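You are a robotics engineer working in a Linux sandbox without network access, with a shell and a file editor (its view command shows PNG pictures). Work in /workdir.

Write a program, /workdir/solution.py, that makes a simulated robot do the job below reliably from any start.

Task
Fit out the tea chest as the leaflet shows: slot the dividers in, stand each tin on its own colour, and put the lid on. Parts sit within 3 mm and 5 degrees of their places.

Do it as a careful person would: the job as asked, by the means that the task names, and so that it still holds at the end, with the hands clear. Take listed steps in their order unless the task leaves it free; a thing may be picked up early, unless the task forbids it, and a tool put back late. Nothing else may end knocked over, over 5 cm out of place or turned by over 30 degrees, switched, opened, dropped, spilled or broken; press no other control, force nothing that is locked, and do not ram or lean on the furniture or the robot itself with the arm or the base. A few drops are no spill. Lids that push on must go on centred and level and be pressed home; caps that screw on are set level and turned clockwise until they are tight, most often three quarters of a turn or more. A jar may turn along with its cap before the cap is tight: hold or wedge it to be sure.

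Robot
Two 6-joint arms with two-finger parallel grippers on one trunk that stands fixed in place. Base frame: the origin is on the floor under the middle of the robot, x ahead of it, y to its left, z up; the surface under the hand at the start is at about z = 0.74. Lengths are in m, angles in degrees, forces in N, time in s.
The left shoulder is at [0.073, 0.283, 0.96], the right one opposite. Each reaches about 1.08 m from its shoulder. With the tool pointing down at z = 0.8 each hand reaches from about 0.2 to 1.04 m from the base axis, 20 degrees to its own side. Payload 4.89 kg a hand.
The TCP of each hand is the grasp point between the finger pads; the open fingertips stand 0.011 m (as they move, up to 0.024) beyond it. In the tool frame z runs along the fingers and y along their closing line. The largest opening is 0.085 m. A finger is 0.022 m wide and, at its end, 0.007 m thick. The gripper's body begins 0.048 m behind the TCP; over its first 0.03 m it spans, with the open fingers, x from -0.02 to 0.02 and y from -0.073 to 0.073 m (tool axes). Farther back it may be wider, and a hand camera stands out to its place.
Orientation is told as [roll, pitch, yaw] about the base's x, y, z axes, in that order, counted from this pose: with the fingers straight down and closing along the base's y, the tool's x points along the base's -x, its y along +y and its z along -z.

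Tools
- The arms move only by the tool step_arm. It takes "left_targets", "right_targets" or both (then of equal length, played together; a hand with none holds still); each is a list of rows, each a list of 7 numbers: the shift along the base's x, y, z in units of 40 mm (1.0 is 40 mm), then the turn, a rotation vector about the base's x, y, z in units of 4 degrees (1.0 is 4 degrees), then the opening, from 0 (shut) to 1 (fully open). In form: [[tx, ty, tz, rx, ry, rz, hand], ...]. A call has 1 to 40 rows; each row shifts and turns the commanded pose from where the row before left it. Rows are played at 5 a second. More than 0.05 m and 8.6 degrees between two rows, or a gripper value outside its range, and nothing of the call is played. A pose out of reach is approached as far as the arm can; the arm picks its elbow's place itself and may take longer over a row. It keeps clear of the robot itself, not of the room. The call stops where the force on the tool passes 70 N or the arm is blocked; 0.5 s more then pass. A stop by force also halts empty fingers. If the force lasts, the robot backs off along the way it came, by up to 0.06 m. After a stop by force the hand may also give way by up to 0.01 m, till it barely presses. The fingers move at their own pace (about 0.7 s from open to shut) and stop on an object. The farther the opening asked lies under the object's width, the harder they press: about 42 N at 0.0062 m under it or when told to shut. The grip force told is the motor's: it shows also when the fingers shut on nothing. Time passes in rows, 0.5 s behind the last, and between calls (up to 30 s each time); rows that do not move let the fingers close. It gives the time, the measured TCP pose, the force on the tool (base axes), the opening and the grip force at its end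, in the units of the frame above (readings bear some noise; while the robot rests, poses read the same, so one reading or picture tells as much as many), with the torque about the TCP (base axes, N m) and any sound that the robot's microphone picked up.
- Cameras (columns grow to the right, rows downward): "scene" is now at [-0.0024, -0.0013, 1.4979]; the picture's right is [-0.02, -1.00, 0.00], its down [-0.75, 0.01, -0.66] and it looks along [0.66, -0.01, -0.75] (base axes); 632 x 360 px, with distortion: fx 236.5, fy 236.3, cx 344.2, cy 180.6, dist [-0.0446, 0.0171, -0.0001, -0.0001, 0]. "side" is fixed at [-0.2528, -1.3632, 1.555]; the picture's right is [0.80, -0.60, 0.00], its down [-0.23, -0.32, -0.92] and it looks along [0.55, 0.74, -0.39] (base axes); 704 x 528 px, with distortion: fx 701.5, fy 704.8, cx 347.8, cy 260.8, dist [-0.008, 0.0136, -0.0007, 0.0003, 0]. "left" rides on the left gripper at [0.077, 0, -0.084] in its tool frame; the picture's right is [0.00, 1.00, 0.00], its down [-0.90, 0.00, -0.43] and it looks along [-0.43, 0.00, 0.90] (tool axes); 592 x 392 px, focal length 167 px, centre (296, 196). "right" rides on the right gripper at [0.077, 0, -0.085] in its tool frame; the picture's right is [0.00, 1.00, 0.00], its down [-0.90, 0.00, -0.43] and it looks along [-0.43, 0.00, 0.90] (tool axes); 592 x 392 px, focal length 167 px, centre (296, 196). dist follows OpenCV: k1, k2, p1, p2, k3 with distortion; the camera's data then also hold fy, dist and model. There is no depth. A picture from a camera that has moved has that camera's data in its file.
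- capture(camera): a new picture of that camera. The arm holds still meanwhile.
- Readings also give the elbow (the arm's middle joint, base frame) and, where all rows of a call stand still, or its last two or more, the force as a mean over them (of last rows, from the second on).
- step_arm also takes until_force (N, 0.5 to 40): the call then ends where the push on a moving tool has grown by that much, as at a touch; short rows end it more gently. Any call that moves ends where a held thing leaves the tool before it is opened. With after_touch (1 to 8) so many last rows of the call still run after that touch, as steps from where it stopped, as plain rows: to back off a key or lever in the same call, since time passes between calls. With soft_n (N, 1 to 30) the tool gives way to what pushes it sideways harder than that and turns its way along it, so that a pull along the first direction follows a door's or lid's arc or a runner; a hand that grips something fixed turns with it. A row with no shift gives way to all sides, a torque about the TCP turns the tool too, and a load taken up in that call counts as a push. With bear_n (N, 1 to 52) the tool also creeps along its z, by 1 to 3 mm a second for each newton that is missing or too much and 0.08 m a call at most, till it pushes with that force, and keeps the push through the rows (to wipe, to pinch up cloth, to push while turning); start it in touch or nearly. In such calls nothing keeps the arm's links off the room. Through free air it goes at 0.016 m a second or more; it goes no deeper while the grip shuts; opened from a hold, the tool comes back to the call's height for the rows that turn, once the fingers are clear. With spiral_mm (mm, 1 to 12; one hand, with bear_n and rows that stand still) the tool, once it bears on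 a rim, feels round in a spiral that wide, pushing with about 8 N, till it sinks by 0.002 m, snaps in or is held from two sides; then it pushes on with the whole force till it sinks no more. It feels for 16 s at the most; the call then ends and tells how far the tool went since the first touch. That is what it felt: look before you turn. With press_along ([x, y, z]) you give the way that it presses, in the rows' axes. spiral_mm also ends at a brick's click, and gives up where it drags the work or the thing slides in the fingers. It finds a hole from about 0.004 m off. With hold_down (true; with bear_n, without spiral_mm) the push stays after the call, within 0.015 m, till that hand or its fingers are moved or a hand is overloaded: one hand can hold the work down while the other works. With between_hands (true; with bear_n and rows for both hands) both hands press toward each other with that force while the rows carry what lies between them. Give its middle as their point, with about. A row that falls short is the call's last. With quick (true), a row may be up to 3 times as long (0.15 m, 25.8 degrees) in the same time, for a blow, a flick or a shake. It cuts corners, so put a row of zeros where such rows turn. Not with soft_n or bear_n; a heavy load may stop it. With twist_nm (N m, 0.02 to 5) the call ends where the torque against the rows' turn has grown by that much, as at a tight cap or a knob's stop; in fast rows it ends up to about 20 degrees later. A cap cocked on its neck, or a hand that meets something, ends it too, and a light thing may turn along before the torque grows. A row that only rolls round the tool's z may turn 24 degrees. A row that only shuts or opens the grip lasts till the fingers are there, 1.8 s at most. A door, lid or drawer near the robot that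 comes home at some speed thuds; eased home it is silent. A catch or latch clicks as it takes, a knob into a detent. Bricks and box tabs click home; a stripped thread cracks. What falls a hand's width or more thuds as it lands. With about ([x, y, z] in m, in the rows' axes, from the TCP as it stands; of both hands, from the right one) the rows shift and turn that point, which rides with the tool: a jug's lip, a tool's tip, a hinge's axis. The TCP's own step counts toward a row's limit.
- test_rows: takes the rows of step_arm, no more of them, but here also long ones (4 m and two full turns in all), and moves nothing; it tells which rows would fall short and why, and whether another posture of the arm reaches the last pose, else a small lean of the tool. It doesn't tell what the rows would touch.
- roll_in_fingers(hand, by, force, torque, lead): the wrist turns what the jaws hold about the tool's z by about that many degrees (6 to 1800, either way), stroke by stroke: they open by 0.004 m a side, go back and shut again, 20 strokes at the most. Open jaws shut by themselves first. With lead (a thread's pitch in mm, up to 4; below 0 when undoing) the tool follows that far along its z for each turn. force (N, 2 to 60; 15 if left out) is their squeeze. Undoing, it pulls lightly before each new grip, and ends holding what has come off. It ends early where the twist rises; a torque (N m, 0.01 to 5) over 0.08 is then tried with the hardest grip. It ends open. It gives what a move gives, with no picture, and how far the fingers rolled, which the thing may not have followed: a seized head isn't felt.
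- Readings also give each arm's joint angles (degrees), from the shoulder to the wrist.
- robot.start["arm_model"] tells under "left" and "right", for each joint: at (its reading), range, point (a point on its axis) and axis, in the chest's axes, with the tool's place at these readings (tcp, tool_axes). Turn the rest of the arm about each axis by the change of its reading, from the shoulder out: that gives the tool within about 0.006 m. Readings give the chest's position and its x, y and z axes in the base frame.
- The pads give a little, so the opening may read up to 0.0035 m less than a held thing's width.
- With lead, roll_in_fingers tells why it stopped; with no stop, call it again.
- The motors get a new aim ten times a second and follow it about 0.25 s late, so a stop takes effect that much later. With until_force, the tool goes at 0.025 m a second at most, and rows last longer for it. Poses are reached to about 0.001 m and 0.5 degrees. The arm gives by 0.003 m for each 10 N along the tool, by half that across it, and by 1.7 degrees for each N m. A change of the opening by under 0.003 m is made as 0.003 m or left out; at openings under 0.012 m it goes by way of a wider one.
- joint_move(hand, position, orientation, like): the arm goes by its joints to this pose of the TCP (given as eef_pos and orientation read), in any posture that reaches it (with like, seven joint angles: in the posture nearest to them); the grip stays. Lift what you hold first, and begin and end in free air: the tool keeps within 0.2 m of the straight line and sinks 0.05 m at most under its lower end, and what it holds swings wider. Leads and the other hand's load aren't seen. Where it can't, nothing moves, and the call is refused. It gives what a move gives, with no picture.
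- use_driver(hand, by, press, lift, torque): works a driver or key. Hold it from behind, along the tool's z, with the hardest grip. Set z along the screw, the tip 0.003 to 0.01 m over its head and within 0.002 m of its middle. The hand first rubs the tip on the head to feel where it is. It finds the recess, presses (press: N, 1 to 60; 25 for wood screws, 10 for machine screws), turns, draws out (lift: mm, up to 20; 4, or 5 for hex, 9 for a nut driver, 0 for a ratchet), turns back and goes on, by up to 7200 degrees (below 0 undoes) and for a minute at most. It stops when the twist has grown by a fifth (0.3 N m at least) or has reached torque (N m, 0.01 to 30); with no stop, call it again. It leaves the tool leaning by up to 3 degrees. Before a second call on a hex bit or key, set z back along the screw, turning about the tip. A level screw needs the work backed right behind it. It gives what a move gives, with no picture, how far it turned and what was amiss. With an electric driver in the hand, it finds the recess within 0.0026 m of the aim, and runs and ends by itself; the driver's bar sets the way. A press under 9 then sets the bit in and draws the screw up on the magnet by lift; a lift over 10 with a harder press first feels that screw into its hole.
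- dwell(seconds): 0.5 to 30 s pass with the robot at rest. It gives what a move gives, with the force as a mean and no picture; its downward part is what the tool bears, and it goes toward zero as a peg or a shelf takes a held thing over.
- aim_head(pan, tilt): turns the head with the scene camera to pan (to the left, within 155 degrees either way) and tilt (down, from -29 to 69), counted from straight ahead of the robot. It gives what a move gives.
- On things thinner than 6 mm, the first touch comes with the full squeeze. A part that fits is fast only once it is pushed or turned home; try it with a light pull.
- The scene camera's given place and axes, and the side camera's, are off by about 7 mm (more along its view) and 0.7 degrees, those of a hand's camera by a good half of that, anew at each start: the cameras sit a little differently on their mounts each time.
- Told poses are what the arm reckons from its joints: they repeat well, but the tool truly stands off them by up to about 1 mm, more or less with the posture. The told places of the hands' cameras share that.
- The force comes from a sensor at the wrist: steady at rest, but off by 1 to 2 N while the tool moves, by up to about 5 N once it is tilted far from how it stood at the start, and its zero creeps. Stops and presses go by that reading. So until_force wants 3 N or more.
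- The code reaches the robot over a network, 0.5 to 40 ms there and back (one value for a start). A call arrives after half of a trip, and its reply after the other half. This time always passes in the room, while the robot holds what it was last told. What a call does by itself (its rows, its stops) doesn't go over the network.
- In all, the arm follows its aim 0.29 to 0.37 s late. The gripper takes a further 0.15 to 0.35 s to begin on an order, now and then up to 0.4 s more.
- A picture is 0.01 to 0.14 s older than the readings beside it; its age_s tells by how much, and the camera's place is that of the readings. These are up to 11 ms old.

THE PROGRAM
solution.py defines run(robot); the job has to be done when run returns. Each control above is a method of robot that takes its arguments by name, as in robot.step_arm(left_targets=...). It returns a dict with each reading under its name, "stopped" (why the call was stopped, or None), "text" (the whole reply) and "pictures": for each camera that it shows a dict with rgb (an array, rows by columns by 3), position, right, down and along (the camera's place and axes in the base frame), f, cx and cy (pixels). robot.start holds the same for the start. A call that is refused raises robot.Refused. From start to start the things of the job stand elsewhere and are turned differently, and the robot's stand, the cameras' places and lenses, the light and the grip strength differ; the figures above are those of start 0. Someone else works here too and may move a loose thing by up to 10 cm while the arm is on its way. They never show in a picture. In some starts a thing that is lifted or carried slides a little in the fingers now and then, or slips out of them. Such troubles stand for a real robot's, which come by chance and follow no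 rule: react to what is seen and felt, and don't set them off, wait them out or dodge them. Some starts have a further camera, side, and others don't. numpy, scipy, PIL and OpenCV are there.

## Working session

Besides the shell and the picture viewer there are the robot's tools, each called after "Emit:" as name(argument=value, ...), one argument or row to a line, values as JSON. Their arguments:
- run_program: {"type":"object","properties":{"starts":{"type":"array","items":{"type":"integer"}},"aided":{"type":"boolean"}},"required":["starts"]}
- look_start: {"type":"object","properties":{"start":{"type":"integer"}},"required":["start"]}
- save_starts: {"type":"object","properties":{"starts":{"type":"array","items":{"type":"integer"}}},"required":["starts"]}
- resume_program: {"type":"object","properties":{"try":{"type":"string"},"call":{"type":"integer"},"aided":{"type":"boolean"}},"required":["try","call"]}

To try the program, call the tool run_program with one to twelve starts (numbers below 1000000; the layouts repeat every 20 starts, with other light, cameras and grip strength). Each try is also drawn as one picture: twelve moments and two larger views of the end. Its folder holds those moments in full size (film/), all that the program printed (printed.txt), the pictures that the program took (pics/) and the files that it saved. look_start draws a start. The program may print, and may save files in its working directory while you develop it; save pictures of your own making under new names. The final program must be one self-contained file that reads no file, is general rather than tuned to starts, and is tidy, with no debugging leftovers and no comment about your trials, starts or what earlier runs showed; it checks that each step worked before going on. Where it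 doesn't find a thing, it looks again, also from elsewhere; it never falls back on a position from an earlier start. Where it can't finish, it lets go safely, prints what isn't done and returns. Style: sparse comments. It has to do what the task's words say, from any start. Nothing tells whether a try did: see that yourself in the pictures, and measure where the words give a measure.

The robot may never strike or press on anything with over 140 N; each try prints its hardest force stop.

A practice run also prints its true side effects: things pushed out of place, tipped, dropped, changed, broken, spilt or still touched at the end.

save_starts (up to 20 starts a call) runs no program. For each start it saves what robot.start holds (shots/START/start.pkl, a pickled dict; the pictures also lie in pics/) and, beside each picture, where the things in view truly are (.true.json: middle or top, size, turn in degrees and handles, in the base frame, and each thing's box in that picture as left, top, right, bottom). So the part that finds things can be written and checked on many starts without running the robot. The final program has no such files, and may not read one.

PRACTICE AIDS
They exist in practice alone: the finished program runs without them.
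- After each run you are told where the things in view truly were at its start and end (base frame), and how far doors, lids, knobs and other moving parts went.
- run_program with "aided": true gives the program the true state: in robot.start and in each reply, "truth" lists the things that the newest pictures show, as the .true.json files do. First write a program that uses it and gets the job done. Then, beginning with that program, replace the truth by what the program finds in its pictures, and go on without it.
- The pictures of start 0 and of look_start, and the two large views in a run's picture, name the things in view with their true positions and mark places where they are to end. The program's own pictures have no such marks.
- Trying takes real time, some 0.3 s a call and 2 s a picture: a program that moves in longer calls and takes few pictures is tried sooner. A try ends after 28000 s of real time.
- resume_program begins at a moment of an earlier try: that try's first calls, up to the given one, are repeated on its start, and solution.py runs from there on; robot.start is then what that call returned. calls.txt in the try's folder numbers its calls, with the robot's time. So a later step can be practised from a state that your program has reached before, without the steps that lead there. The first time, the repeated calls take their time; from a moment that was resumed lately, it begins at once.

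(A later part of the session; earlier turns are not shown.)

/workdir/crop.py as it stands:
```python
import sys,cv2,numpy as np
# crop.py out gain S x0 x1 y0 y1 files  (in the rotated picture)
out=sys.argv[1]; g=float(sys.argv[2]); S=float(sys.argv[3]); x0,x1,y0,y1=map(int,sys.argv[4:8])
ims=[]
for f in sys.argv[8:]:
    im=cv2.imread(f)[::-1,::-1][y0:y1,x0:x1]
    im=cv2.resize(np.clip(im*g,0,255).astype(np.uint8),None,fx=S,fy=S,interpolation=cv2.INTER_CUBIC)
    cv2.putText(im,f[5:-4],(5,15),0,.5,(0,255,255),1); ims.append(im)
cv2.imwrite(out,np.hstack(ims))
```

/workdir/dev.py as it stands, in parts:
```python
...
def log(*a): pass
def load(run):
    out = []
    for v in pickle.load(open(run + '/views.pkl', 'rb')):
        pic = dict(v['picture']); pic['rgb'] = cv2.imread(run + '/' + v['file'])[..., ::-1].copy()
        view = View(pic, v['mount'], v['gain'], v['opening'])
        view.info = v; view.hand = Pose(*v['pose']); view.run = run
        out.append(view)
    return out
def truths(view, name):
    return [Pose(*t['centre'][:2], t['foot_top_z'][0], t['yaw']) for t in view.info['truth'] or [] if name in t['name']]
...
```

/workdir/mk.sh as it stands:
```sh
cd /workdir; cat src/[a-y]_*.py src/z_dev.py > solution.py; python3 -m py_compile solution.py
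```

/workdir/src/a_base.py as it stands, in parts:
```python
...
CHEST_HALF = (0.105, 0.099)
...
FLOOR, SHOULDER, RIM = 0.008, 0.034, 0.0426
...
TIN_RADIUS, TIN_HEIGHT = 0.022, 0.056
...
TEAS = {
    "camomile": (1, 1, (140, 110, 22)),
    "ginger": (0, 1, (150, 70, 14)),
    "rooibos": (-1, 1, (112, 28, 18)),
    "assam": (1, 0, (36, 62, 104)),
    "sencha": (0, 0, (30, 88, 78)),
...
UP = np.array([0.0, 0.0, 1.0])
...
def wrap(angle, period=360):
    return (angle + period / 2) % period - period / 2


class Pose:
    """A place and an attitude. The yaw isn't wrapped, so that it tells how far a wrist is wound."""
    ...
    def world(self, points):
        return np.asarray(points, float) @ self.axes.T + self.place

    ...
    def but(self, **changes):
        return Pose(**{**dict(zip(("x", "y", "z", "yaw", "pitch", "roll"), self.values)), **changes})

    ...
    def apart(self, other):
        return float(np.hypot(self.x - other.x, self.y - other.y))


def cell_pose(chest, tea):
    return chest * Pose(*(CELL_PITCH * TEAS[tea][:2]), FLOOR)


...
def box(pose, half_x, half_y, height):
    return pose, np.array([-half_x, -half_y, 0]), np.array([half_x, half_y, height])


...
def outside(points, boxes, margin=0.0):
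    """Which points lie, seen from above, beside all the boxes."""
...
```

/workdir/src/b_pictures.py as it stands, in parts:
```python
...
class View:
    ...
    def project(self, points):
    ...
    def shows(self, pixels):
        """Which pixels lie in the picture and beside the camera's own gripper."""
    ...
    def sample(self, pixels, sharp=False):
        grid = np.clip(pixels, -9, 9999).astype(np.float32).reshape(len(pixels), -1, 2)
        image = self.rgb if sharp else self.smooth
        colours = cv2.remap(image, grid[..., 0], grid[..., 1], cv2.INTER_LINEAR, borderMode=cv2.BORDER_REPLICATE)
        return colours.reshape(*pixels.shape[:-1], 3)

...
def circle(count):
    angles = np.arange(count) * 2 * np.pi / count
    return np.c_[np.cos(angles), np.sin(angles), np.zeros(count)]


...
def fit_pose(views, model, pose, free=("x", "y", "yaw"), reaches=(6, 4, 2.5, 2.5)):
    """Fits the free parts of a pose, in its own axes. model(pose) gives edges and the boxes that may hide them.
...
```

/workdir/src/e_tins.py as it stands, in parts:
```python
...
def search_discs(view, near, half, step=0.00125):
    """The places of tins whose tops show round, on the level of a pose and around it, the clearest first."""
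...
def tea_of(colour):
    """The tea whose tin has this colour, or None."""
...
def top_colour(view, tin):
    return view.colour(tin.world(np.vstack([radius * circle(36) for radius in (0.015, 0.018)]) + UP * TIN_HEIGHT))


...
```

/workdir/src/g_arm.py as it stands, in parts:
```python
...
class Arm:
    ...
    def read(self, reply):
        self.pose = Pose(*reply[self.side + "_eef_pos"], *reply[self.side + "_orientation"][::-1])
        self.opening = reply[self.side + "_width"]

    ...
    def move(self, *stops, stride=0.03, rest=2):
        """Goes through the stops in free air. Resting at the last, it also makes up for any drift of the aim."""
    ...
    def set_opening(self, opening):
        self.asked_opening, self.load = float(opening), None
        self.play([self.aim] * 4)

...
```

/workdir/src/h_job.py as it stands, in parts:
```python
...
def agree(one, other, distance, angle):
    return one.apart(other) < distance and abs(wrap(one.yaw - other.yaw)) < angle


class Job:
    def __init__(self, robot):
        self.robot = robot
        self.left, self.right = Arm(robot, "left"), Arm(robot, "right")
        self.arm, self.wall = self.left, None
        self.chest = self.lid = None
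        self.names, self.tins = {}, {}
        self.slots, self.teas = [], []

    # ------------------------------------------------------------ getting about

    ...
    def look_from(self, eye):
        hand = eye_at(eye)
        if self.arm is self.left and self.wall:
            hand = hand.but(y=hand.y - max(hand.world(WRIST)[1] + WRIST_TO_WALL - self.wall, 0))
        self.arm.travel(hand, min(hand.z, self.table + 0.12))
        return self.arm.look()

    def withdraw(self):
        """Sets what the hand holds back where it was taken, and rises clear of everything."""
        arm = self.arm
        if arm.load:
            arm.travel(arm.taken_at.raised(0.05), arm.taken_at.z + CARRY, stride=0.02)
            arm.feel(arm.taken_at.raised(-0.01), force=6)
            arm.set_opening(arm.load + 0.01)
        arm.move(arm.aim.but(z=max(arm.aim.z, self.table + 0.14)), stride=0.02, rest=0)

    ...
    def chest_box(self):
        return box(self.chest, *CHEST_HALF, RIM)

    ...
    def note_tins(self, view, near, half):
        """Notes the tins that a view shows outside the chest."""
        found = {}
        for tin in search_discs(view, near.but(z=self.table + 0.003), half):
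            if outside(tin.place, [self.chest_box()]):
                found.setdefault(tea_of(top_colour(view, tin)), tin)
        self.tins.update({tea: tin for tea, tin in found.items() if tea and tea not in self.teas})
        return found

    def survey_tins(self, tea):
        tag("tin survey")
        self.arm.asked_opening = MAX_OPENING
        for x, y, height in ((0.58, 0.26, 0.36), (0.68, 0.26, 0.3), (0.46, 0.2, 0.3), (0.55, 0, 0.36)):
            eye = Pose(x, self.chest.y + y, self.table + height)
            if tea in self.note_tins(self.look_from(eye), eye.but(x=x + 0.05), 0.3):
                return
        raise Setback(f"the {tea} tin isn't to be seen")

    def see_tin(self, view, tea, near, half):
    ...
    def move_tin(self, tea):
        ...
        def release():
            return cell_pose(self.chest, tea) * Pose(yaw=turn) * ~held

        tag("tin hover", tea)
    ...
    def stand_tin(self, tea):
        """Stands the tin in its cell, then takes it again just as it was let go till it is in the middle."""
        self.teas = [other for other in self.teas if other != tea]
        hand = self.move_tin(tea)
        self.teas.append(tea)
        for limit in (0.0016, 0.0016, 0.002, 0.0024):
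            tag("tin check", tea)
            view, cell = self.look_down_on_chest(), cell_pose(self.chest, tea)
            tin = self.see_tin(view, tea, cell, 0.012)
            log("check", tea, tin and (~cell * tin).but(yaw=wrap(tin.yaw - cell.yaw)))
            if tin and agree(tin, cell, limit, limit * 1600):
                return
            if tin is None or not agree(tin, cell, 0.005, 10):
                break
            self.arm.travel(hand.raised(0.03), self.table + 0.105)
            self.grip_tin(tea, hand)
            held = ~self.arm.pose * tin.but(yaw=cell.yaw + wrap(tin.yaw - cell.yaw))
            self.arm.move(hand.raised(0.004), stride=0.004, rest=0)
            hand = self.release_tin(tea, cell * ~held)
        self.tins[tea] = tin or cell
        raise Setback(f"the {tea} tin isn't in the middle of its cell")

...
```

```bash
cd /workdir && grep -n "" runs/013_start8/log.txt | sed -n '/\[4[89] /,$p' | grep -v 'File\|:    [a-z^~]' | head -24| cut -c1-330; python3 t10.py runs/013_start4; grep "audit\|\] check" runs/013_start4/log.txt; grep -B12 SETBACK runs/013_start4/log.txt | grep '^\[' | cut -c1-150
```

```text
63:[49 99s] lid <575.0 -330.9 744.3 | -89.8 0.0 0.0> 0.9748 0.8583
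64:[49 99s] search divider <572.5 -126.3 744.3 | 0.0 0.0 0.0> 0.7999
65:   50 r 9r [0.573, -0.1261, 0.8191] [0.2, 0.0, 0.0] w 0.0139 0.1 F [0.8, -0.3, -0.2] [0.04, 0.12, 0.0] ERR 0.5 0.1 -0.2 -0.2 0.0 0.2
66:[51 103s] divider <574.6 -125.6 744.3 | 0.2 0.0 0.0> 1.0 0.2321
67:[51 103s] gap -0.1004
68:   52 r 3r [0.5752, -0.1253, 0.8137] [0.2, 0.0, 0.0] w 0.0139 0.1 F [0.3, -0.3, -0.4] [0.02, 0.04, 0.01] ERR 0.6 0.3 -0.6 -0.2 0.0 0.2
69:   53 r 10r [0.5749, -0.1254, 0.7808] [0.2, 0.0, 0.0] w 0.0139 0.0 F [0.6, -0.2, 0.2] [0.03, 0.1, 0.01] ERR 0.3 0.2 0.5 -0.2 0.0 0.2
70:   54 r 3r [0.5749, -0.1254, 0.7808] [0.2, 0.0, 0.0] w 0.0041 19.1 F [0.5, -0.3, 0.0] [0.04, 0.1, 0.01] ERR 0.3 0.2 0.5 -0.2 0.0 0.2
71:        HELD ('long divider', <-0.9 0.3 -20.8 | 0.0 0.0 -0.2>, 'tilt', 0)
72:   55 r 3r [0.5743, -0.1252, 0.8009] [0.2, 0.0, 0.0] w 0.0 16.5 F [0.8, -0.5, -1.1] [0.06, 0.1, -0.01]
73:[55 110s] SETBACK a part slipped out of the right hand
74:   56 r 4r [0.5744, -0.1253, 0.8068] [0.2, 0.0, 0.0] w 0.0 18.1 F [0.8, -0.7, -1.0] [0.09, 0.11, -0.02] stopped in row 1 (right hand): the held thing left the tool; the commanded pose is now the measured one ERR 0.0 0.0 0.0 0.0 0.0 0.0
75:        HELD ('long divider', <-0.4 0.1 -46.8 | 0.0 0.0 -0.2>, 'tilt', 0)
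76:Traceback (most recent call last):
81:                              ~~~~~~~~~~~~~~~~~^^^^^^^^^
93:<run_path>.Slip: a part slipped out of the right hand
94:
95:During handling of the above exception, another exception occurred:
96:
97:Traceback (most recent call last):
100:         ~~~~^^^^^^^^^^^^^
102:    Job(robot).run()
115:<run_path>.Setback: the right arm was stopped: stopped in row 1 (right hand): the held thing left the tool; the commanded pose is now the measured one
116:
runs/013_start4
 camomile pick yaw   55 err [ 1.2  0.9 -0.3] | cell yaw -124 err [0.2 1.1] | final [2.7 1. ] ERR  0.5 -0.4 0.0 -0.3 0.1 0.3
 camomile pick yaw   55 err [ 1.2  0.9 -0.3] | cell yaw -124 err [0.2 1.1] | final [-0.3  0. ] ERR  0.2 0.2 -0.0 -0.1 -0.0 0.0
 ginger   pick yaw   30 err [ 0.2  1.6 -0.1] | cell yaw -125 err [0.5 1. ] | final [1.9 2. ] ERR  0.5 -0.1 0.0 -0.2 -0.1 0.0
 ginger   pick yaw   30 err [ 0.2  1.6 -0.1] | cell yaw -125 err [0.5 1. ] | final [ 0.9 -0. ] ERR  0.1 -0.0 0.0 -0.1 -0.0 -0.0
 rooibos  pick yaw   35 err [ 0.7  1.4 -0.3] | cell yaw -123 err [0.9 1.2] | final [2.2 1.9] ERR  0.5 0.2 0.0 0.1 -0.1 0.3
 rooibos  pick yaw   35 err [ 0.7  1.4 -0.3] | cell yaw -123 err [0.9 1.2] | final [1.2 0.9] ERR  0.2 0.4 0.0 -0.1 -0.0 -0.0
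 assam    pick yaw -125 err [0.2 1.1 0.4] | cell yaw   29 err [0.6 1.6] | final [0.8 2.1] ERR  -0.6 0.4 0.0 0.1 0.2 -0.1
 assam    pick yaw -125 err [0.2 1.1 0.4] | cell yaw   29 err [0.6 1.6] | final [-0.2  1.1] ERR  0.3 0.4 0.0 -0.1 0.0 -0.0
 sencha   pick yaw  100 err [ 0.4  1.9 -0.7] | cell yaw  -56 err [0.8 1.1] | final [0. 2.] ERR  -0.3 0.4 0.0 0.0 0.2 -0.1
 sencha   pick yaw  100 err [ 0.4  1.9 -0.7] | cell yaw  -56 err [0.8 1.1] | final [1. 0.] ERR  0.2 -0.6 0.0 -0.1 -0.0 0.0
 mint     pick yaw -125 err [0.3 0.7 0.7] | cell yaw   45 err [1.3 1.5] | final [2.2 0.9] ERR  0.4 0.0 -0.0 -0.3 -0.1 -0.0
 mint     pick yaw -125 err [0.3 0.7 0.7] | cell yaw   45 err [1.3 1.5] | final [ 1.2 -1.1] ERR  0.3 -0.7 -0.0 -0.3 -0.0 0.0
 oolong   pick yaw  100 err [ 0.8  1.2 -0.5] | cell yaw  -56 err [0.7 1.1] | final [0.8 2.1] ERR  0.3 0.0 -0.0 0.3 -0.1 -0.1
 rose     pick yaw -125 err [0.1 1.8 0.9] | cell yaw   45 err [1.2 1.7] | final [2.1 1. ] ERR  0.3 -0.5 0.0 -0.2 0.2 -0.1
 rose     pick yaw -125 err [0.1 1.8 0.9] | cell yaw   45 err [1.2 1.7] | final [0.1 1. ] ERR  -0.2 0.1 0.0 -0.2 -0.0 0.0
 berry    pick yaw  -55 err [0.5 0.9 0.2] | cell yaw   31 err [1.4 1.6] | final [2.3 1. ] ERR  0.2 -0.1 0.0 -0.1 0.1 -0.0
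[157 305s] check camomile <1.1 -2.2 0.0 | -0.2 0.0 0.0>
[170 328s] check camomile <0.3 0.1 0.0 | -0.1 0.0 0.0>
[191 369s] check ginger <2.1 -1.4 0.0 | -0.1 0.0 0.0>
[206 395s] check ginger <-0.1 -0.4 0.0 | 0.8 0.0 0.0>
[227 436s] check rooibos <1.4 -1.6 0.0 | -0.1 0.0 0.0>
[241 461s] check rooibos <0.3 -0.6 0.0 | -0.2 0.0 0.0>
[261 495s] check assam <1.6 -0.5 0.0 | 0.8 0.0 0.0>
[275 515s] check assam <1.1 0.0 0.0 | -0.2 0.0 0.0>
[298 558s] check sencha <1.7 0.5 0.0 | -0.2 0.0 0.0>
[312 579s] check sencha <-0.3 -0.4 0.0 | -0.2 0.0 0.0>
[334 617s] check mint <1.1 -1.6 0.0 | -0.2 0.0 0.0>
[347 637s] check mint <-0.8 -1.0 0.0 | -0.2 0.0 0.0>
[377 691s] check oolong <0.9 -0.2 0.0 | -0.1 0.0 0.0>
[396 725s] check rose <0.9 -1.5 0.0 | -1.2 0.0 0.0>
[409 744s] check rose <0.7 0.4 0.0 | -0.2 0.0 0.0>
[436 787s] check berry <0.4 -1.4 0.0 | 0.8 0.0 0.0>
[438 788s] audit camomile <0.4 0.2 0.0 | -0.2 0.0 0.0>
[438 788s] audit ginger <0.2 -0.1 0.0 | 0.8 0.0 0.0>
[438 788s] audit rooibos <0.5 -0.4 0.0 | -0.2 0.0 0.0>
[438 788s] audit assam <1.3 0.2 0.0 | -1.2 0.0 0.0>
[438 788s] audit sencha <-0.1 -0.4 0.0 | 0.8 0.0 0.0>
[438 788s] audit mint <-0.8 -0.8 0.0 | -0.2 0.0 0.0>
[438 788s] audit oolong <1.4 -0.2 0.0 | -0.2 0.0 0.0>
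[438 788s] audit rose <0.7 0.5 0.0 | -0.2 0.0 0.0>
[438 788s] audit berry <0.4 -1.3 0.0 | -0.2 0.0 0.0>
[463 832s] check lid <0.1 0.3 0.8 | 0.1 0.4 -0.2> 0.7759
[343 631s] short of home -0.0
[347 637s] chest <541.9 0.2 740.2 | 87.2 0.0 0.0> 0.8824
[347 637s] tin mint <539.9 -62.6 748.2 | 87.0 0.0 0.0> 1.0 0.9284
[347 637s] check mint <-0.8 -1.0 0.0 | -0.2 0.0 0.0>
[351 643s] tin oolong <670.6 264.5 743.2 | 73.0 0.0 0.0> 0.5641 0.4264
[351 643s] SETBACK the oolong tin isn't where it was seen
[409 744s] chest <542.1 -0.1 740.2 | 87.2 0.0 0.0> 0.9348
[409 744s] tin rose <599.7 -2.2 748.2 | 87.0 0.0 0.0> 0.9306 0.9181
[409 744s] check rose <0.7 0.4 0.0 | -0.2 0.0 0.0>
[412 749s] tin berry <508.8 254.4 743.2 | 0.0 0.0 0.0> 0.8889 0.852
[412 749s] grip <508.8 254.4 804.2 | -55.0 0.0 0.0> 87.1773 21.7943
[414 752s] tin berry <471.8 334.5 743.2 | 1.0 0.0 0.0> 0.625 0.7987
[414 752s] SETBACK the berry tin has been moved
```

```bash
cd /workdir && python3 crop.py v/a.png 1.5 2.2 180 420 120 390 runs/013_start4/w351_l.png $(ls runs/013_start4/w35[5-9]_l.png | head -1); grep -n "35[0-9] " runs/013_start4/log.txt | cut -c1-200 | head -20
```

```text
540:[318 588s] tin mint <589.0 192.1 743.2 | -83.0 0.0 0.0> 0.8358 0.9448
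601:   350 l 3r [0.6322, 0.1201, 0.8643] [-0.2, -0.1, -90.0] w 0.0564 0.0 F [-0.8, -0.8, 0.0] [0.11, -0.11, 0.0] ERR -0.3 -0.7 0.1 0.0 -0.1 -0.2
602:[351 643s] tin oolong <670.6 264.5 743.2 | 73.0 0.0 0.0> 0.5641 0.4264
603:[351 643s] SETBACK the oolong tin isn't where it was seen
604:   352 l 1r [0.6319, 0.1202, 0.8806] [-0.1, -0.2, -90.0] w 0.0564 0.1 F [-0.1, 0.0, -0.8] [0.02, -0.01, -0.02] ERR -0.6 -0.4 0.4 0.0 -0.2 -0.1
605:   353 l 14r [0.6565, 0.2593, 1.016] [-0.2, 0.2, -0.1] w 0.0853 0.1 F [-1.3, -0.4, -0.5] [0.06, -0.17, -0.02] ERR -0.5 -0.9 -0.2 -0.1 0.2 -0.2
606:   354 l 3r [0.6565, 0.2592, 1.0159] [-0.2, 0.2, -0.2] w 0.0853 0.0 F [-1.2, 0.2, -0.6] [-0.02, -0.17, -0.02] ERR -0.5 -1.0 -0.3 -0.2 0.2 -0.2
607:   355 l 3r [0.6563, 0.2603, 1.016] [-0.2, 0.2, -0.2] w 0.0853 0.0 F [-1.0, -0.7, -0.6] [0.1, -0.15, 0.0] ERR -0.7 0.1 -0.2 -0.2 0.2 -0.2
608:   357 l 14r [0.6706, 0.1902, 0.8633] [0.0, 0.1, -90.0] w 0.0564 0.1 F [-0.2, 0.7, -0.5] [-0.09, -0.01, 0.01] ERR -0.7 -0.5 -0.9 0.0 0.1 0.0
609:   358 l 3r [0.6705, 0.1902, 0.8634] [0.0, 0.1, -89.9] w 0.0564 0.1 F [-0.5, 0.5, -0.4] [-0.06, -0.05, 0.02] ERR -0.8 -0.5 -0.8 0.1 0.1 0.0
610:   359 l 3r [0.6705, 0.1901, 0.8644] [0.0, 0.1, -89.9] w 0.0564 0.1 F [-0.2, 0.0, -0.6] [0.0, -0.01, 0.0] ERR -0.8 -0.6 0.2 0.1 0.1 0.0
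```

View /workdir/v/a.png

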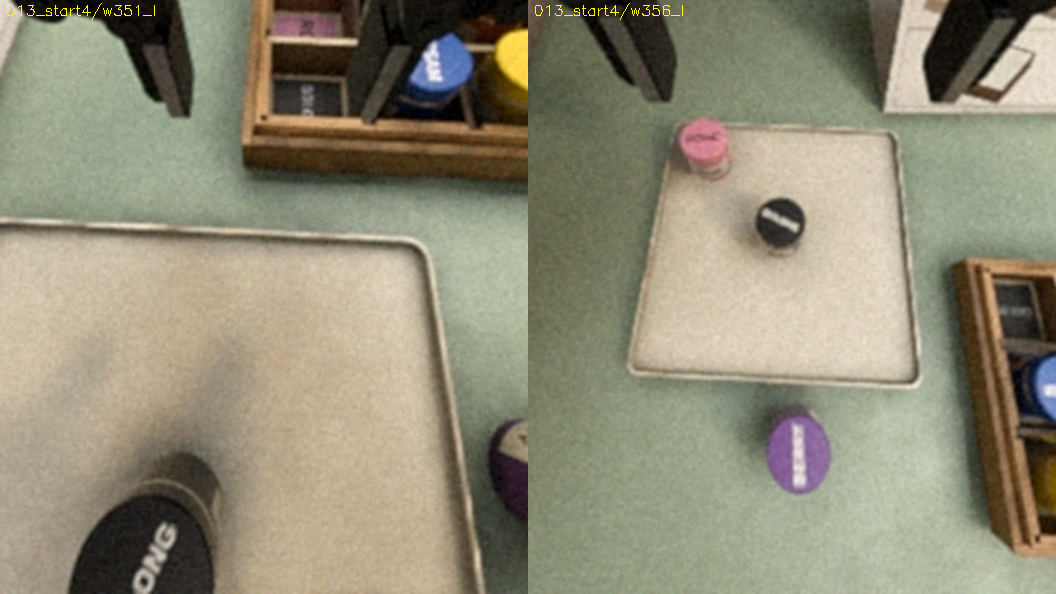

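```bash
cd /workdir && cat > t13.py <<'EOF'
from dev import *
T=[];F=[]
for run in sys.argv[1:]:
  for v in load(run):
    tg=v.info['tag']
    if tg[0] not in('tin first','tin survey'): continue
    c=truths(v,'tea chest'); ts=truths(v,' tin')
    near=Pose(v.eye[0]+(.05 if tg[0]=='tin survey' else 0),v.eye[1],.743)
    for d in search_discs(v,near,.3 if tg[0]=='tin survey' else .13):
      if c and not outside(d.place,[box(c[0],*CHEST_HALF,RIM)]): continue
      tea=tea_of(top_colour(v,d))
      if not tea: continue
      pts=d.world(np.vstack([r*circle(24) for r in (.002,.005,.008,.011,.014)])+UP*TIN_HEIGHT)
      px=v.project(pts); g=np.log(v.sample(px,True).mean(-1)+20)
      t=truths(v,tea+' tin'); ok=bool(t) and t[0].apart(d)<.008
      p,s=fit_pose([v],tin_model,d,('x','y'),(3,2))
      (T if ok else F).append((round(float(g.std()),3),round(s,2),round(v.shows(px).mean(),2),tea,run[-6:],v.info['n']))
print(len(T),sorted(T)[:8],sorted(T,key=lambda r:r[1])[:5]); print(len(F),F)
EOF
python3 t13.py runs/013_start4 runs/012_*
```

```text
307 [(0.042, np.float64(1.0), np.float64(1.0), 'camomile', 'start4', 132), (0.05, np.float64(1.0), np.float64(1.0), 'camomile', 'start2', 122), (0.059, np.float64(0.97), np.float64(1.0), 'camomile', 'start5', 118), (0.067, np.float64(0.88), np.float64(1.0), 'rose', 'start2', 228), (0.074, np.float64(0.76), np.float64(1.0), 'camomile', 'start5', 120), (0.076, np.float64(0.8), np.float64(1.0), 'rose', 'start2', 244), (0.077, np.float64(0.96), np.float64(1.0), 'camomile', 'start6', 115), (0.077, np.float64(1.0), np.float64(1.0), 'camomile', 'start7', 150)] [(0.352, np.float64(0.43), np.float64(1.0), 'assam', 'start8', 129), (0.266, np.float64(0.44), np.float64(1.0), 'assam', 'start7', 183), (0.234, np.float64(0.46), np.float64(1.0), 'assam',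 'start1', 193), (0.347, np.float64(0.46), np.float64(1.0), 'oolong', 'start8', 198), (0.132, np.float64(0.49), np.float64(1.0), 'rose', 'start5', 120)]
14 [(0.237, np.float64(0.49), np.float64(1.0), 'oolong', 'start4', 136), (0.349, np.float64(0.54), np.float64(1.0), 'oolong', 'start4', 136), (0.262, np.float64(0.4), np.float64(1.0), 'oolong', 'start4', 173), (0.366, np.float64(0.44), np.float64(1.0), 'oolong', 'start4', 173), (0.251, np.float64(0.42), np.float64(1.0), 'oolong', 'start4', 244), (0.195, np.float64(0.49), np.float64(1.0), 'mint', 'start4', 278), (0.287, np.float64(0.44), np.float64(1.0), 'oolong', 'start4', 360), (0.167, np.float64(0.59), np.float64(1.0), 'sencha', 'start2', 157), (0.256, np.float64(0.42), np.float64(1.0), 'oolong', 'start5', 137), (0.224, np.float64(0.44), np.float64(1.0), 'oolong', 'start5', 155), (0.281, np.float64(0.43), np.float64(1.0), 'oolong', 'start8', 179), (0.241, np.float64(0.4), np.float64(1.0), 'assam', 'start9', 153), (0.182, np.float64(0.35), np.float64(1.0), 'mint', 'start9', 153), (0.213, np.float64(0.42), np.float64(1.0), 'oolong', 'start9', 170)]
```

```bash
cd /workdir && python3 - <<'EOF'
p='src/h_job.py'; s=open(p).read()
s=s.replace('''            arm.set_opening(arm.load + 0.01)
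        arm.move(''','''        if not arm.asked_opening:
            arm.set_opening(arm.opening + 0.01)
        arm.move(''')
s=s.replace('''        found = {}
        for tin in search_discs(view, near.but(z=self.table + 0.003), half):
            if outside(tin.place, [self.chest_box()]):
                found.setdefault(tea_of(top_colour(view, tin)), tin)
        self.tins.update({tea: tin for tea, tin in found.items() if tea and tea not in self.teas})
        return found
''','''        for tin in search_discs(view, near.but(z=self.table + 0.003), half):
            tea = tea_of(top_colour(view, tin))
            if tea and tea not in self.teas and outside(tin.place, [self.chest_box()]):
                if tea not in self.tins or fit_pose([view], tin_model, tin, ("x", "y"), (3, 2))[1] > 0.7:
                    self.tins[tea] = tin
''')
s=s.replace('''            if tea in self.note_tins(self.look_from(eye), eye.but(x=x + 0.05), 0.3):
                return
''','''            self.note_tins(self.look_from(eye), eye.but(x=x + 0.05), 0.3)
            if tea in self.tins:
                return
''')
s=s.replace('''        self.slots, self.teas = [], []
''','''        self.slots, self.teas = [], []
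        self.lead = np.zeros(3)
''')
s=s.replace('''            return cell_pose(self.chest, tea) * Pose(yaw=turn) * ~held
''','''            return Pose(*self.lead) * cell_pose(self.chest, tea) * Pose(yaw=turn) * ~held
''')
s=s.replace('''        for limit in (0.0016, 0.0016, 0.002, 0.0024):
''','''        for limit, trust in ((0.0016, 0.4), (0.0016, 0), (0.002, 0), (0.0024, 0)):
''')
s=s.replace('''            if tin and agree(tin, cell, limit, limit * 1600):
                return
''','''            if tin and agree(tin, cell, 0.0035, 2):
                self.lead += trust * (cell.place - tin.place)
            if tin and agree(tin, cell, limit, limit * 1600):
                return
''')
open(p,'w').write(s)
EOF
sh mk.sh
```

```text
(no output)
```

Emit:
run_program(
  starts=[8,10,11,12,13,14,15,16],
  aided=true,
)

```text
start 8: the program ran to its end; ended at 657 s after 375 calls; force stops 0; side effects: none; picture: runs/014_start8/film.png
truly, at the start (base frame, m): tea chest middle [0.645, 0.034, 0.761], turned -96.0 degrees; long divider middle [0.574, -0.125, 0.76], turned 0.0 degrees; short divider middle [0.574, -0.181, 0.76], turned 0.0 degrees; long divider middle [0.574, -0.153, 0.76], turned 0.0 degrees; short divider middle [0.574, -0.209, 0.76], turned 0.0 degrees; rooibos tin middle [0.679, 0.226, 0.772], turned -72.0 degrees; ginger tin middle [0.575, 0.386, 0.772], turned -104.0 degrees; camomile tin middle [0.743, 0.339, 0.772], turned -53.0 degrees; mint tin middle [0.604, 0.233, 0.772], turned -70.0 degrees; sencha tin middle [0.757, 0.262, 0.772], turned -104.0 degrees; assam tin middle [0.651, 0.401, 0.772], turned -53.0 degrees; berry tin middle [0.568, 0.31, 0.772], turned 30.0 degrees; rose tin middle [0.728, 0.416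, 0.772], turned -70.0 degrees; oolong tin middle [0.666, 0.324, 0.772], turned -104.0 degrees; glazed lid middle [0.575, -0.33, 0.776], turned -90.0 degrees; black tray middle [0.575, -0.27, 0.747], turned -90.0 degrees
truly, at the end (base frame, m): tea chest middle [0.645, 0.034, 0.761], turned -96.0 degrees; long divider middle [0.617, 0.037, 0.764], turned 84.0 degrees; short divider middle [0.642, 0.003, 0.764], turned -6.0 degrees; long divider middle [0.674, 0.031, 0.764], turned 84.0 degrees; short divider middle [0.649, 0.064, 0.764], turned -6.0 degrees; rooibos tin middle [0.709, 0.088, 0.776], turned -96.0 degrees; ginger tin middle [0.703, 0.028, 0.776], turned -96.0 degrees; camomile tin middle [0.696, -0.036, 0.776], turned -97.0 degrees; mint tin middle [0.652, 0.095, 0.776], turned -96.0 degrees; sencha tin middle [0.646, 0.034, 0.776], turned -96.0 degrees; assam tin middle [0.64, -0.029, 0.776], turned -96.0 degrees; berry tin middle [0.594, 0.102, 0.776], turned -96.0 degrees; rose tin middle [0.589, 0.04, 0.776], turned -96.0 degrees; oolong tin middle [0.582, -0.023, 0.776], turned -97.0 degrees; glazed lid middle [0.646, 0.033, 0.806], turned -96.0 degrees; black tray middle [0.575, -0.27, 0.747], turned -90.0 degrees
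END calls 375 cpu 43

start 10: the program ran to its end; ended at 607 s after 336 calls; force stops 0; side effects: none; picture: runs/014_start10/film.png
truly, at the start (base frame, m): tea chest middle [0.653, 0.104, 0.761], turned -93.0 degrees; long divider middle [0.712, -0.076, 0.76], turned 2.0 degrees; short divider middle [0.713, -0.132, 0.76], turned 2.0 degrees; long divider middle [0.713, -0.104, 0.76], turned 2.0 degrees; short divider middle [0.714, -0.16, 0.76], turned 2.0 degrees; rooibos tin middle [0.673, 0.284, 0.772], turned 157.0 degrees; ginger tin middle [0.572, 0.45, 0.772], turned -109.0 degrees; camomile tin middle [0.735, 0.388, 0.772], turned -58.0 degrees; mint tin middle [0.587, 0.295, 0.772], turned -75.0 degrees; sencha tin middle [0.743, 0.31, 0.772], turned -109.0 degrees; assam tin middle [0.65, 0.458, 0.772], turned -58.0 degrees; berry tin middle [0.58, 0.373, 0.772], turned -92.0 degrees; rose tin middle [0.728, 0.465, 0.772], turned -75.0 degrees; oolong tin middle [0.658, 0.38, 0.772], turned -109.0 degrees; glazed lid middle [0.717, -0.281, 0.776], turned -88.0 degrees; cream tray middle [0.658, 0.38, 0.747], turned -84.0 degrees
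truly, at the end (base frame, m): tea chest middle [0.653, 0.104, 0.761], turned -93.0 degrees; long divider middle [0.624, 0.106, 0.764], turned 87.0 degrees; short divider middle [0.655, 0.135, 0.764], turned -3.0 degrees; long divider middle [0.682, 0.103, 0.764], turned 87.0 degrees; short divider middle [0.652, 0.073, 0.764], turned -3.0 degrees; rooibos tin middle [0.715, 0.164, 0.776], turned -93.0 degrees; ginger tin middle [0.712, 0.102, 0.776], turned -92.0 degrees; camomile tin middle [0.707, 0.039, 0.776], turned -92.0 degrees; mint tin middle [0.657, 0.166, 0.776], turned -93.0 degrees; sencha tin middle [0.653, 0.104, 0.776], turned -92.0 degrees; assam tin middle [0.649, 0.042, 0.776], turned -94.0 degrees; berry tin middle [0.598, 0.169, 0.776], turned -93.0 degrees; rose tin middle [0.595, 0.107, 0.776], turned -92.0 degrees; oolong tin middle [0.592, 0.045, 0.776], turned -93.0 degrees; glazed lid middle [0.653, 0.104, 0.806], turned -93.0 degrees; cream tray middle [0.658, 0.38, 0.747], turned -84.0 degrees
END calls 336 cpu 41

start 11: the program ran to its end; ended at 565 s after 313 calls; force stops 0; side effects: none; picture: runs/014_start11/film.png
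truly, at the start (base frame, m): tea chest middle [0.517, 0.108, 0.761], turned -102.0 degrees; long divider middle [0.639, -0.092, 0.76], turned -7.0 degrees; short divider middle [0.632, -0.148, 0.76], turned -7.0 degrees; long divider middle [0.636, -0.12, 0.76], turned -7.0 degrees; short divider middle [0.629, -0.175, 0.76], turned -7.0 degrees; rooibos tin middle [0.603, 0.302, 0.772], turned -100.0 degrees; ginger tin middle [0.528, 0.469, 0.772], turned -116.0 degrees; camomile tin middle [0.698, 0.388, 0.772], turned 18.0 degrees; mint tin middle [0.504, 0.305, 0.772], turned -31.0 degrees; sencha tin middle [0.67, 0.294, 0.772], turned -168.0 degrees; assam tin middle [0.606, 0.467, 0.772], turned -65.0 degrees; berry tin middle [0.526, 0.391, 0.772], turned -99.0 degrees; rose tin middle [0.684, 0.465, 0.772], turned -82.0 degrees; oolong tin middle [0.604, 0.389, 0.772], turned -116.0 degrees; glazed lid middle [0.614, -0.295, 0.776], turned -97.0 degrees; cream tray middle [0.604, 0.389, 0.747], turned -91.0 degrees
truly, at the end (base frame, m): tea chest middle [0.517, 0.107, 0.761], turned -102.0 degrees; long divider middle [0.489, 0.113, 0.764], turned 78.0 degrees; short divider middle [0.523, 0.138, 0.764], turned -12.0 degrees; long divider middle [0.546, 0.101, 0.764], turned 78.0 degrees; short divider middle [0.511, 0.077, 0.764], turned -12.0 degrees; rooibos tin middle [0.587, 0.156, 0.776], turned -103.0 degrees; ginger tin middle [0.575, 0.095, 0.776], turned -102.0 degrees; camomile tin middle [0.563, 0.035, 0.776], turned -102.0 degrees; mint tin middle [0.53, 0.169, 0.776], turned -102.0 degrees; sencha tin middle [0.518, 0.107, 0.776], turned -102.0 degrees; assam tin middle [0.506, 0.046, 0.776], turned -102.0 degrees; berry tin middle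 [0.526, 0.391, 0.772], turned -99.0 degrees; rose tin middle [0.684, 0.465, 0.772], turned -82.0 degrees; oolong tin middle [0.449, 0.058, 0.776], turned -102.0 degrees; glazed lid middle [0.614, -0.299, 0.776], turned -97.0 degrees; cream tray middle [0.604, 0.389, 0.747], turned -91.0 degrees
<run_path>.Trouble: the rose tin isn't where it was seen
END calls 313 cpu 36

start 12: the program ran to its end; ended at 615 s after 339 calls; force stops 0; side effects: none; picture: runs/014_start12/film.png
truly, at the start (base frame, m): tea chest middle [0.57, 0.011, 0.761], turned -92.0 degrees; long divider middle [0.647, -0.172, 0.76], turned 3.0 degrees; short divider middle [0.65, -0.228, 0.76], turned 3.0 degrees; long divider middle [0.649, -0.2, 0.76], turned 3.0 degrees; short divider middle [0.651, -0.256, 0.76], turned 3.0 degrees; rooibos tin middle [0.631, 0.189, 0.772], turned -99.0 degrees; ginger tin middle [0.557, 0.347, 0.772], turned -116.0 degrees; camomile tin middle [0.711, 0.266, 0.772], turned -65.0 degrees; mint tin middle [0.553, 0.191, 0.772], turned -82.0 degrees; sencha tin middle [0.705, 0.167, 0.772], turned -46.0 degrees; assam tin middle [0.635, 0.345, 0.772], turned -65.0 degrees; berry tin middle [0.555, 0.269, 0.772], turned -99.0 degrees; rose tin middle [0.713, 0.344, 0.772], turned -82.0 degrees; oolong tin middle [0.633, 0.267, 0.772], turned -116.0 degrees; glazed lid middle [0.657, -0.377, 0.776], turned -87.0 degrees; cream tray middle [0.633, 0.267, 0.747], turned -91.0 degrees
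truly, at the end (base frame, m): tea chest middle [0.57, 0.011, 0.761], turned -92.0 degrees; long divider middle [0.542, 0.012, 0.764], turned 88.0 degrees; short divider middle [0.57, -0.02, 0.764], turned -2.0 degrees; long divider middle [0.6, 0.011, 0.764], turned 88.0 degrees; short divider middle [0.571, 0.042, 0.764], turned -2.0 degrees; rooibos tin middle [0.63, 0.071, 0.776], turned -92.0 degrees; ginger tin middle [0.628, 0.011, 0.776], turned -92.0 degrees; camomile tin middle [0.628, -0.053, 0.776], turned -92.0 degrees; mint tin middle [0.573, 0.073, 0.776], turned -90.0 degrees; sencha tin middle [0.571, 0.01, 0.776], turned -92.0 degrees; assam tin middle [0.57, -0.051, 0.776], turned -92.0 degrees; berry tin middle [0.514, 0.076, 0.776], turned -90.0 degrees; rose tin middle [0.512, 0.013, 0.776], turned -90.0 degrees; oolong tin middle [0.512, -0.048, 0.776], turned -92.0 degrees; glazed lid middle [0.571, 0.012, 0.806], turned -91.0 degrees; cream tray middle [0.633, 0.267, 0.747], turned -91.0 degrees
END calls 339 cpu 42

start 13: the program ran to its end; ended at 661 s after 363 calls; force stops 0; side effects: none; picture: runs/014_start13/film.png
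truly, at the start (base frame, m): tea chest middle [0.612, -0.02, 0.761], turned -99.0 degrees; long divider middle [0.643, -0.207, 0.76], turned -12.0 degrees; short divider middle [0.632, -0.262, 0.76], turned -12.0 degrees; long divider middle [0.638, -0.235, 0.76], turned -12.0 degrees; short divider middle [0.626, -0.29, 0.76], turned -12.0 degrees; rooibos tin middle [0.628, 0.19, 0.772], turned -93.0 degrees; ginger tin middle [0.536, 0.338, 0.772], turned -110.0 degrees; camomile tin middle [0.699, 0.275, 0.772], turned -59.0 degrees; mint tin middle [0.551, 0.183, 0.772], turned -76.0 degrees; sencha tin middle [0.457, 0.155, 0.768], turned 73.0 degrees; assam tin middle [0.614, 0.345, 0.772], turned -59.0 degrees; berry tin middle [0.543, 0.26, 0.772], turned -93.0 degrees; rose tin middle [0.691, 0.353, 0.772], turned -76.0 degrees; oolong tin middle [0.621, 0.268, 0.772], turned -110.0 degrees; glazed lid middle [0.601, -0.408, 0.776], turned -102.0 degrees; black tray middle [0.614, -0.349, 0.747], turned -102.0 degrees
truly, at the end (base frame, m): tea chest middle [0.612, -0.02, 0.761], turned -99.0 degrees; long divider middle [0.584, -0.016, 0.764], turned 81.0 degrees; short divider middle [0.607, -0.051, 0.764], turned -9.0 degrees; long divider middle [0.641, -0.025, 0.764], turned 81.0 degrees; short divider middle [0.618, 0.01, 0.764], turned -9.0 degrees; rooibos tin middle [0.679, 0.031, 0.776], turned -99.0 degrees; ginger tin middle [0.67, -0.03, 0.776], turned -100.0 degrees; camomile tin middle [0.661, -0.091, 0.776], turned -98.0 degrees; mint tin middle [0.622, 0.041, 0.776], turned -102.0 degrees; sencha tin middle [0.611, -0.021, 0.776], turned -99.0 degrees; assam tin middle [0.604, -0.083, 0.776], turned -99.0 degrees; berry tin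 middle [0.565, 0.049, 0.776], turned -101.0 degrees; rose tin middle [0.555, -0.013, 0.776], turned -99.0 degrees; oolong tin middle [0.546, -0.074, 0.776], turned -99.0 degrees; glazed lid middle [0.613, -0.02, 0.806], turned -99.0 degrees; black tray middle [0.614, -0.349, 0.747], turned -102.0 degrees
END calls 363 cpu 43

start 14: the program ran to its end; ended at 723 s after 411 calls; force stops 0; side effects: none; picture: runs/014_start14/film.png
truly, at the start (base frame, m): tea chest middle [0.649, 0.062, 0.761], turned -83.0 degrees; long divider middle [0.678, -0.124, 0.76], turned -3.0 degrees; short divider middle [0.674, -0.18, 0.76], turned -3.0 degrees; long divider middle [0.676, -0.152, 0.76], turned -3.0 degrees; short divider middle [0.673, -0.208, 0.76], turned -3.0 degrees; rooibos tin middle [0.63, 0.281, 0.772], turned -99.0 degrees; ginger tin middle [0.555, 0.438, 0.772], turned -116.0 degrees; camomile tin middle [0.709, 0.358, 0.772], turned -65.0 degrees; mint tin middle [0.549, 0.261, 0.772], turned 121.0 degrees; sencha tin middle [0.714, 0.27, 0.772], turned -102.0 degrees; assam tin middle [0.633, 0.437, 0.772], turned -65.0 degrees; berry tin middle [0.553, 0.36, 0.772], turned -99.0 degrees; rose tin middle [0.711, 0.436, 0.772], turned -82.0 degrees; oolong tin middle [0.631, 0.359, 0.772], turned -116.0 degrees; glazed lid middle [0.666, -0.328, 0.776], turned -93.0 degrees; black tray middle [0.669, -0.268, 0.747], turned -93.0 degrees
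truly, at the end (base frame, m): tea chest middle [0.649, 0.062, 0.761], turned -83.0 degrees; long divider middle [0.621, 0.059, 0.764], turned -83.0 degrees; short divider middle [0.653, 0.032, 0.764], turned 7.0 degrees; long divider middle [0.678, 0.066, 0.764], turned -83.0 degrees; short divider middle [0.645, 0.093, 0.764], turned 7.0 degrees; rooibos tin middle [0.7, 0.132, 0.776], turned -83.0 degrees; ginger tin middle [0.708, 0.07, 0.776], turned -83.0 degrees; camomile tin middle [0.715, 0.007, 0.776], turned -82.0 degrees; mint tin middle [0.642, 0.123, 0.776], turned -82.0 degrees; sencha tin middle [0.649, 0.063, 0.776], turned -83.0 degrees; assam tin middle [0.657, 0.0, 0.776], turned -82.0 degrees; berry tin middle [0.584, 0.116, 0.776], turned -83.0 degrees; rose tin middle [0.592, 0.054, 0.776], turned -83.0 degrees; oolong tin middle [0.599, -0.006, 0.776], turned -83.0 degrees; glazed lid middle [0.649, 0.062, 0.806], turned -82.0 degrees; cream tray middle [0.631, 0.359, 0.747], turned -91.0 degrees
END calls 411 cpu 45

start 15: the program ran to its end; ended at 697 s after 384 calls; force stops 0; side effects: none; picture: runs/014_start15/film.png
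truly, at the start (base frame, m): tea chest middle [0.664, -0.003, 0.761], turned -91.0 degrees; long divider middle [0.693, -0.207, 0.76], turned -21.0 degrees; short divider middle [0.673, -0.259, 0.76], turned -21.0 degrees; long divider middle [0.683, -0.233, 0.76], turned -21.0 degrees; short divider middle [0.663, -0.285, 0.76], turned -21.0 degrees; rooibos tin middle [0.506, 0.148, 0.768], turned 124.0 degrees; ginger tin middle [0.568, 0.343, 0.772], turned -112.0 degrees; camomile tin middle [0.748, 0.283, 0.772], turned 84.0 degrees; mint tin middle [0.577, 0.187, 0.772], turned -78.0 degrees; sencha tin middle [0.733, 0.197, 0.772], turned -112.0 degrees; assam tin middle [0.646, 0.348, 0.772], turned -61.0 degrees; berry tin middle [0.619, 0.268, 0.772], turned -157.0 degrees; rose tin middle [0.723, 0.352, 0.772], turned -78.0 degrees; oolong tin middle [0.645, 0.193, 0.772], turned 11.0 degrees; glazed lid middle [0.62, -0.398, 0.776], turned -111.0 degrees; cream tray middle [0.65, 0.27, 0.747], turned -87.0 degrees
truly, at the end (base frame, m): tea chest middle [0.665, -0.004, 0.761], turned -91.0 degrees; long divider middle [0.637, -0.004, 0.764], turned 89.0 degrees; short divider middle [0.666, -0.035, 0.764], turned -1.0 degrees; long divider middle [0.695, -0.005, 0.764], turned 89.0 degrees; short divider middle [0.666, 0.026, 0.764], turned -1.0 degrees; rooibos tin middle [0.724, 0.058, 0.776], turned -91.0 degrees; ginger tin middle [0.723, -0.005, 0.776], turned -91.0 degrees; camomile tin middle [0.723, -0.067, 0.776], turned -92.0 degrees; mint tin middle [0.668, 0.059, 0.776], turned -90.0 degrees; sencha tin middle [0.665, -0.005, 0.776], turned -92.0 degrees; assam tin middle [0.664, -0.066, 0.776], turned -92.0 degrees; berry tin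 middle [0.61, 0.058, 0.776], turned -91.0 degrees; rose tin middle [0.607, -0.004, 0.776], turned -91.0 degrees; oolong tin middle [0.607, -0.065, 0.776], turned -90.0 degrees; glazed lid middle [0.666, -0.004, 0.806], turned -91.0 degrees; black tray middle [0.641, -0.342, 0.747], turned -111.0 degrees
END calls 384 cpu 44

start 16: the program ran to its end; ended at 625 s after 341 calls; force stops 0; side effects: none; picture: runs/014_start16/film.png
truly, at the start (base frame, m): tea chest middle [0.557, -0.012, 0.761], turned -89.0 degrees; long divider middle [0.59, -0.177, 0.76], turned -6.0 degrees; short divider middle [0.584, -0.233, 0.76], turned -6.0 degrees; long divider middle [0.587, -0.205, 0.76], turned -6.0 degrees; short divider middle [0.581, -0.26, 0.76], turned -6.0 degrees; rooibos tin middle [0.59, 0.225, 0.772], turned -95.0 degrees; ginger tin middle [0.504, 0.377, 0.772], turned -112.0 degrees; camomile tin middle [0.664, 0.307, 0.772], turned -61.0 degrees; mint tin middle [0.512, 0.221, 0.772], turned -78.0 degrees; sencha tin middle [0.668, 0.229, 0.772], turned -112.0 degrees; assam tin middle [0.582, 0.381, 0.772], turned -61.0 degrees; berry tin middle [0.508, 0.299, 0.772], turned -95.0 degrees; rose tin middle [0.66, 0.385, 0.772], turned -78.0 degrees; oolong tin middle [0.586, 0.303, 0.772], turned -112.0 degrees; glazed lid middle [0.568, -0.381, 0.776], turned -96.0 degrees; cream tray middle [0.586, 0.303, 0.747], turned -87.0 degrees
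truly, at the end (base frame, m): tea chest middle [0.557, -0.011, 0.761], turned -89.0 degrees; long divider middle [0.528, -0.012, 0.764], turned -89.0 degrees; short divider middle [0.557, -0.043, 0.764], turned 1.0 degrees; long divider middle [0.586, -0.011, 0.764], turned -89.0 degrees; short divider middle [0.556, 0.02, 0.764], turned 1.0 degrees; rooibos tin middle [0.614, 0.052, 0.776], turned -89.0 degrees; ginger tin middle [0.615, -0.01, 0.776], turned -89.0 degrees; camomile tin middle [0.616, -0.073, 0.776], turned -89.0 degrees; mint tin middle [0.557, 0.05, 0.776], turned -89.0 degrees; sencha tin middle [0.557, -0.011, 0.776], turned -89.0 degrees; assam tin middle [0.557, -0.073, 0.776], turned -89.0 degrees; berry tin middle [0.498, 0.05, 0.776], turned -89.0 degrees; rose tin middle [0.498, -0.012, 0.776], turned -89.0 degrees; oolong tin middle [0.5, -0.074, 0.776], turned -89.0 degrees; glazed lid middle [0.557, -0.011, 0.806], turned -89.0 degrees; black tray middle [0.575, -0.321, 0.747], turned -96.0 degrees
END calls 341 cpu 40
```

```bash
cd /workdir && cat >> dig.py <<'EOF'
    import pickle
    from dev import *
    vs=pickle.load(open(run+'/views.pkl','rb')); T={}
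    for v in vs:
        if v['tag'][0] in('tin audit',): T={t['name']:t for t in v['truth'] or []}
    if 'tea chest' in T:
        c=T['tea chest']; c=Pose(*c['centre'][:2],.74,c['yaw'])
        print('   true',' '.join('%.1f/%.0f'%(1000*Pose(*T[k+' tin']['centre']).apart(cell_pose(c,k)),wrap(T[k+' tin']['yaw']-c.yaw)) for k in TEAS if k+' tin' in T))
EOF
python3 dig.py runs/014_* | cut -c1-260; grep -h -B3 "SETBACK the rose" runs/014_start11/log.txt | cut -c1-200 | head -12
```

```text
== runs/014_start10
   slide at 222 ('sencha tin', array([  0.8,   0.9, -32.3]), 0.0) -> ('sencha tin', array([  0.6,   0.4, -35.4]), 0.0)
   [227 422s] short of home 0.0029
   slide at 239 ('mint tin', array([  1. ,   1.3, -31.4]), 0.0) -> ('mint tin', array([  1.1,   1.3, -34.8]), 0.0)
   [245 450s] short of home 0.0024
   checks cam:0.5/2 gin:1.1/1 roo:0.9/-1 ass:0.9/-1 sen:0.5/1 min:0.5/-1 ool:0.7/0 ros:0.2/0 ber:0.7/0 lid:0.9/0
[283 519s] tin oolong <449.8 56.3 748.3 | -101.0 0.0 0.0> 0.8194 0.9173
[283 519s] check oolong <0.9 0.7 0.0 | 0.3 0.0 0.0>
   284 l 13r [0.6838, 0.3889, 0.8643] [0.0, 0.0, -90.0] w 0.0563 0.1 F [0.3, -0.2, 0.6] [0.01, 0.04, 0.01] ERR 0.0 0.1 -0.0 0.0 0.0 0.0
[285 523s] SETBACK the rose tin isn't where it was seen
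--
   287 l 14r [0.6576, 0.3671, 1.0157] [0.0, 0.2, -0.1] w 0.0853 0.1 F [0.1, -0.3, -0.1] [0.02, 0.02, -0.02] ERR 0.6 0.4 -0.6 -0.1 0.2 0.0
   289 l 14r [0.6838, 0.3878, 0.8636] [-0.2, -0.1, -89.9] w 0.0563 0.0 F [0.1, -0.2, 0.8] [0.04, 0.01, 0.01] ERR 0.0 0.6 -0.7 0.1 -0.1 -0.2
   290 l 3r [0.6838, 0.3878, 0.8637] [-0.2, -0.1, -89.9] w 0.0563 0.0 F [-0.3, -0.3, 0.6] [0.05, -0.03, 0.0] ERR 0.0 0.6 -0.6 0.1 -0.1 -0.2
[291 532s] SETBACK the rose tin isn't where it was seen
--
   294 l 3r [0.6576, 0.3672, 1.0154] [-0.2, 0.0, -0.2] w 0.0853 0.0 F [-0.1, -0.1, 0.1] [0.01, -0.01, -0.01] ERR 0.6 0.5 -0.9 -0.2 0.0 -0.2
   295 l 3r [0.6578, 0.3676, 1.0163] [-0.2, 0.0, -0.2] w 0.0853 0.0 F [0.1, 0.1, 0.1] [-0.04, 0.02, -0.01] ERR 0.8 0.9 -0.0 -0.2 0.0 -0.2Traceback (most recent call last):
  File "/workdir/dig.py", line 28, in <module>
    vs=pickle.load(open(run+'/views.pkl','rb')); T={}
                        ~~~^~~~~~~~~~~~~
TypeError: unsupported operand type(s) for +: 'function' and 'str'
```

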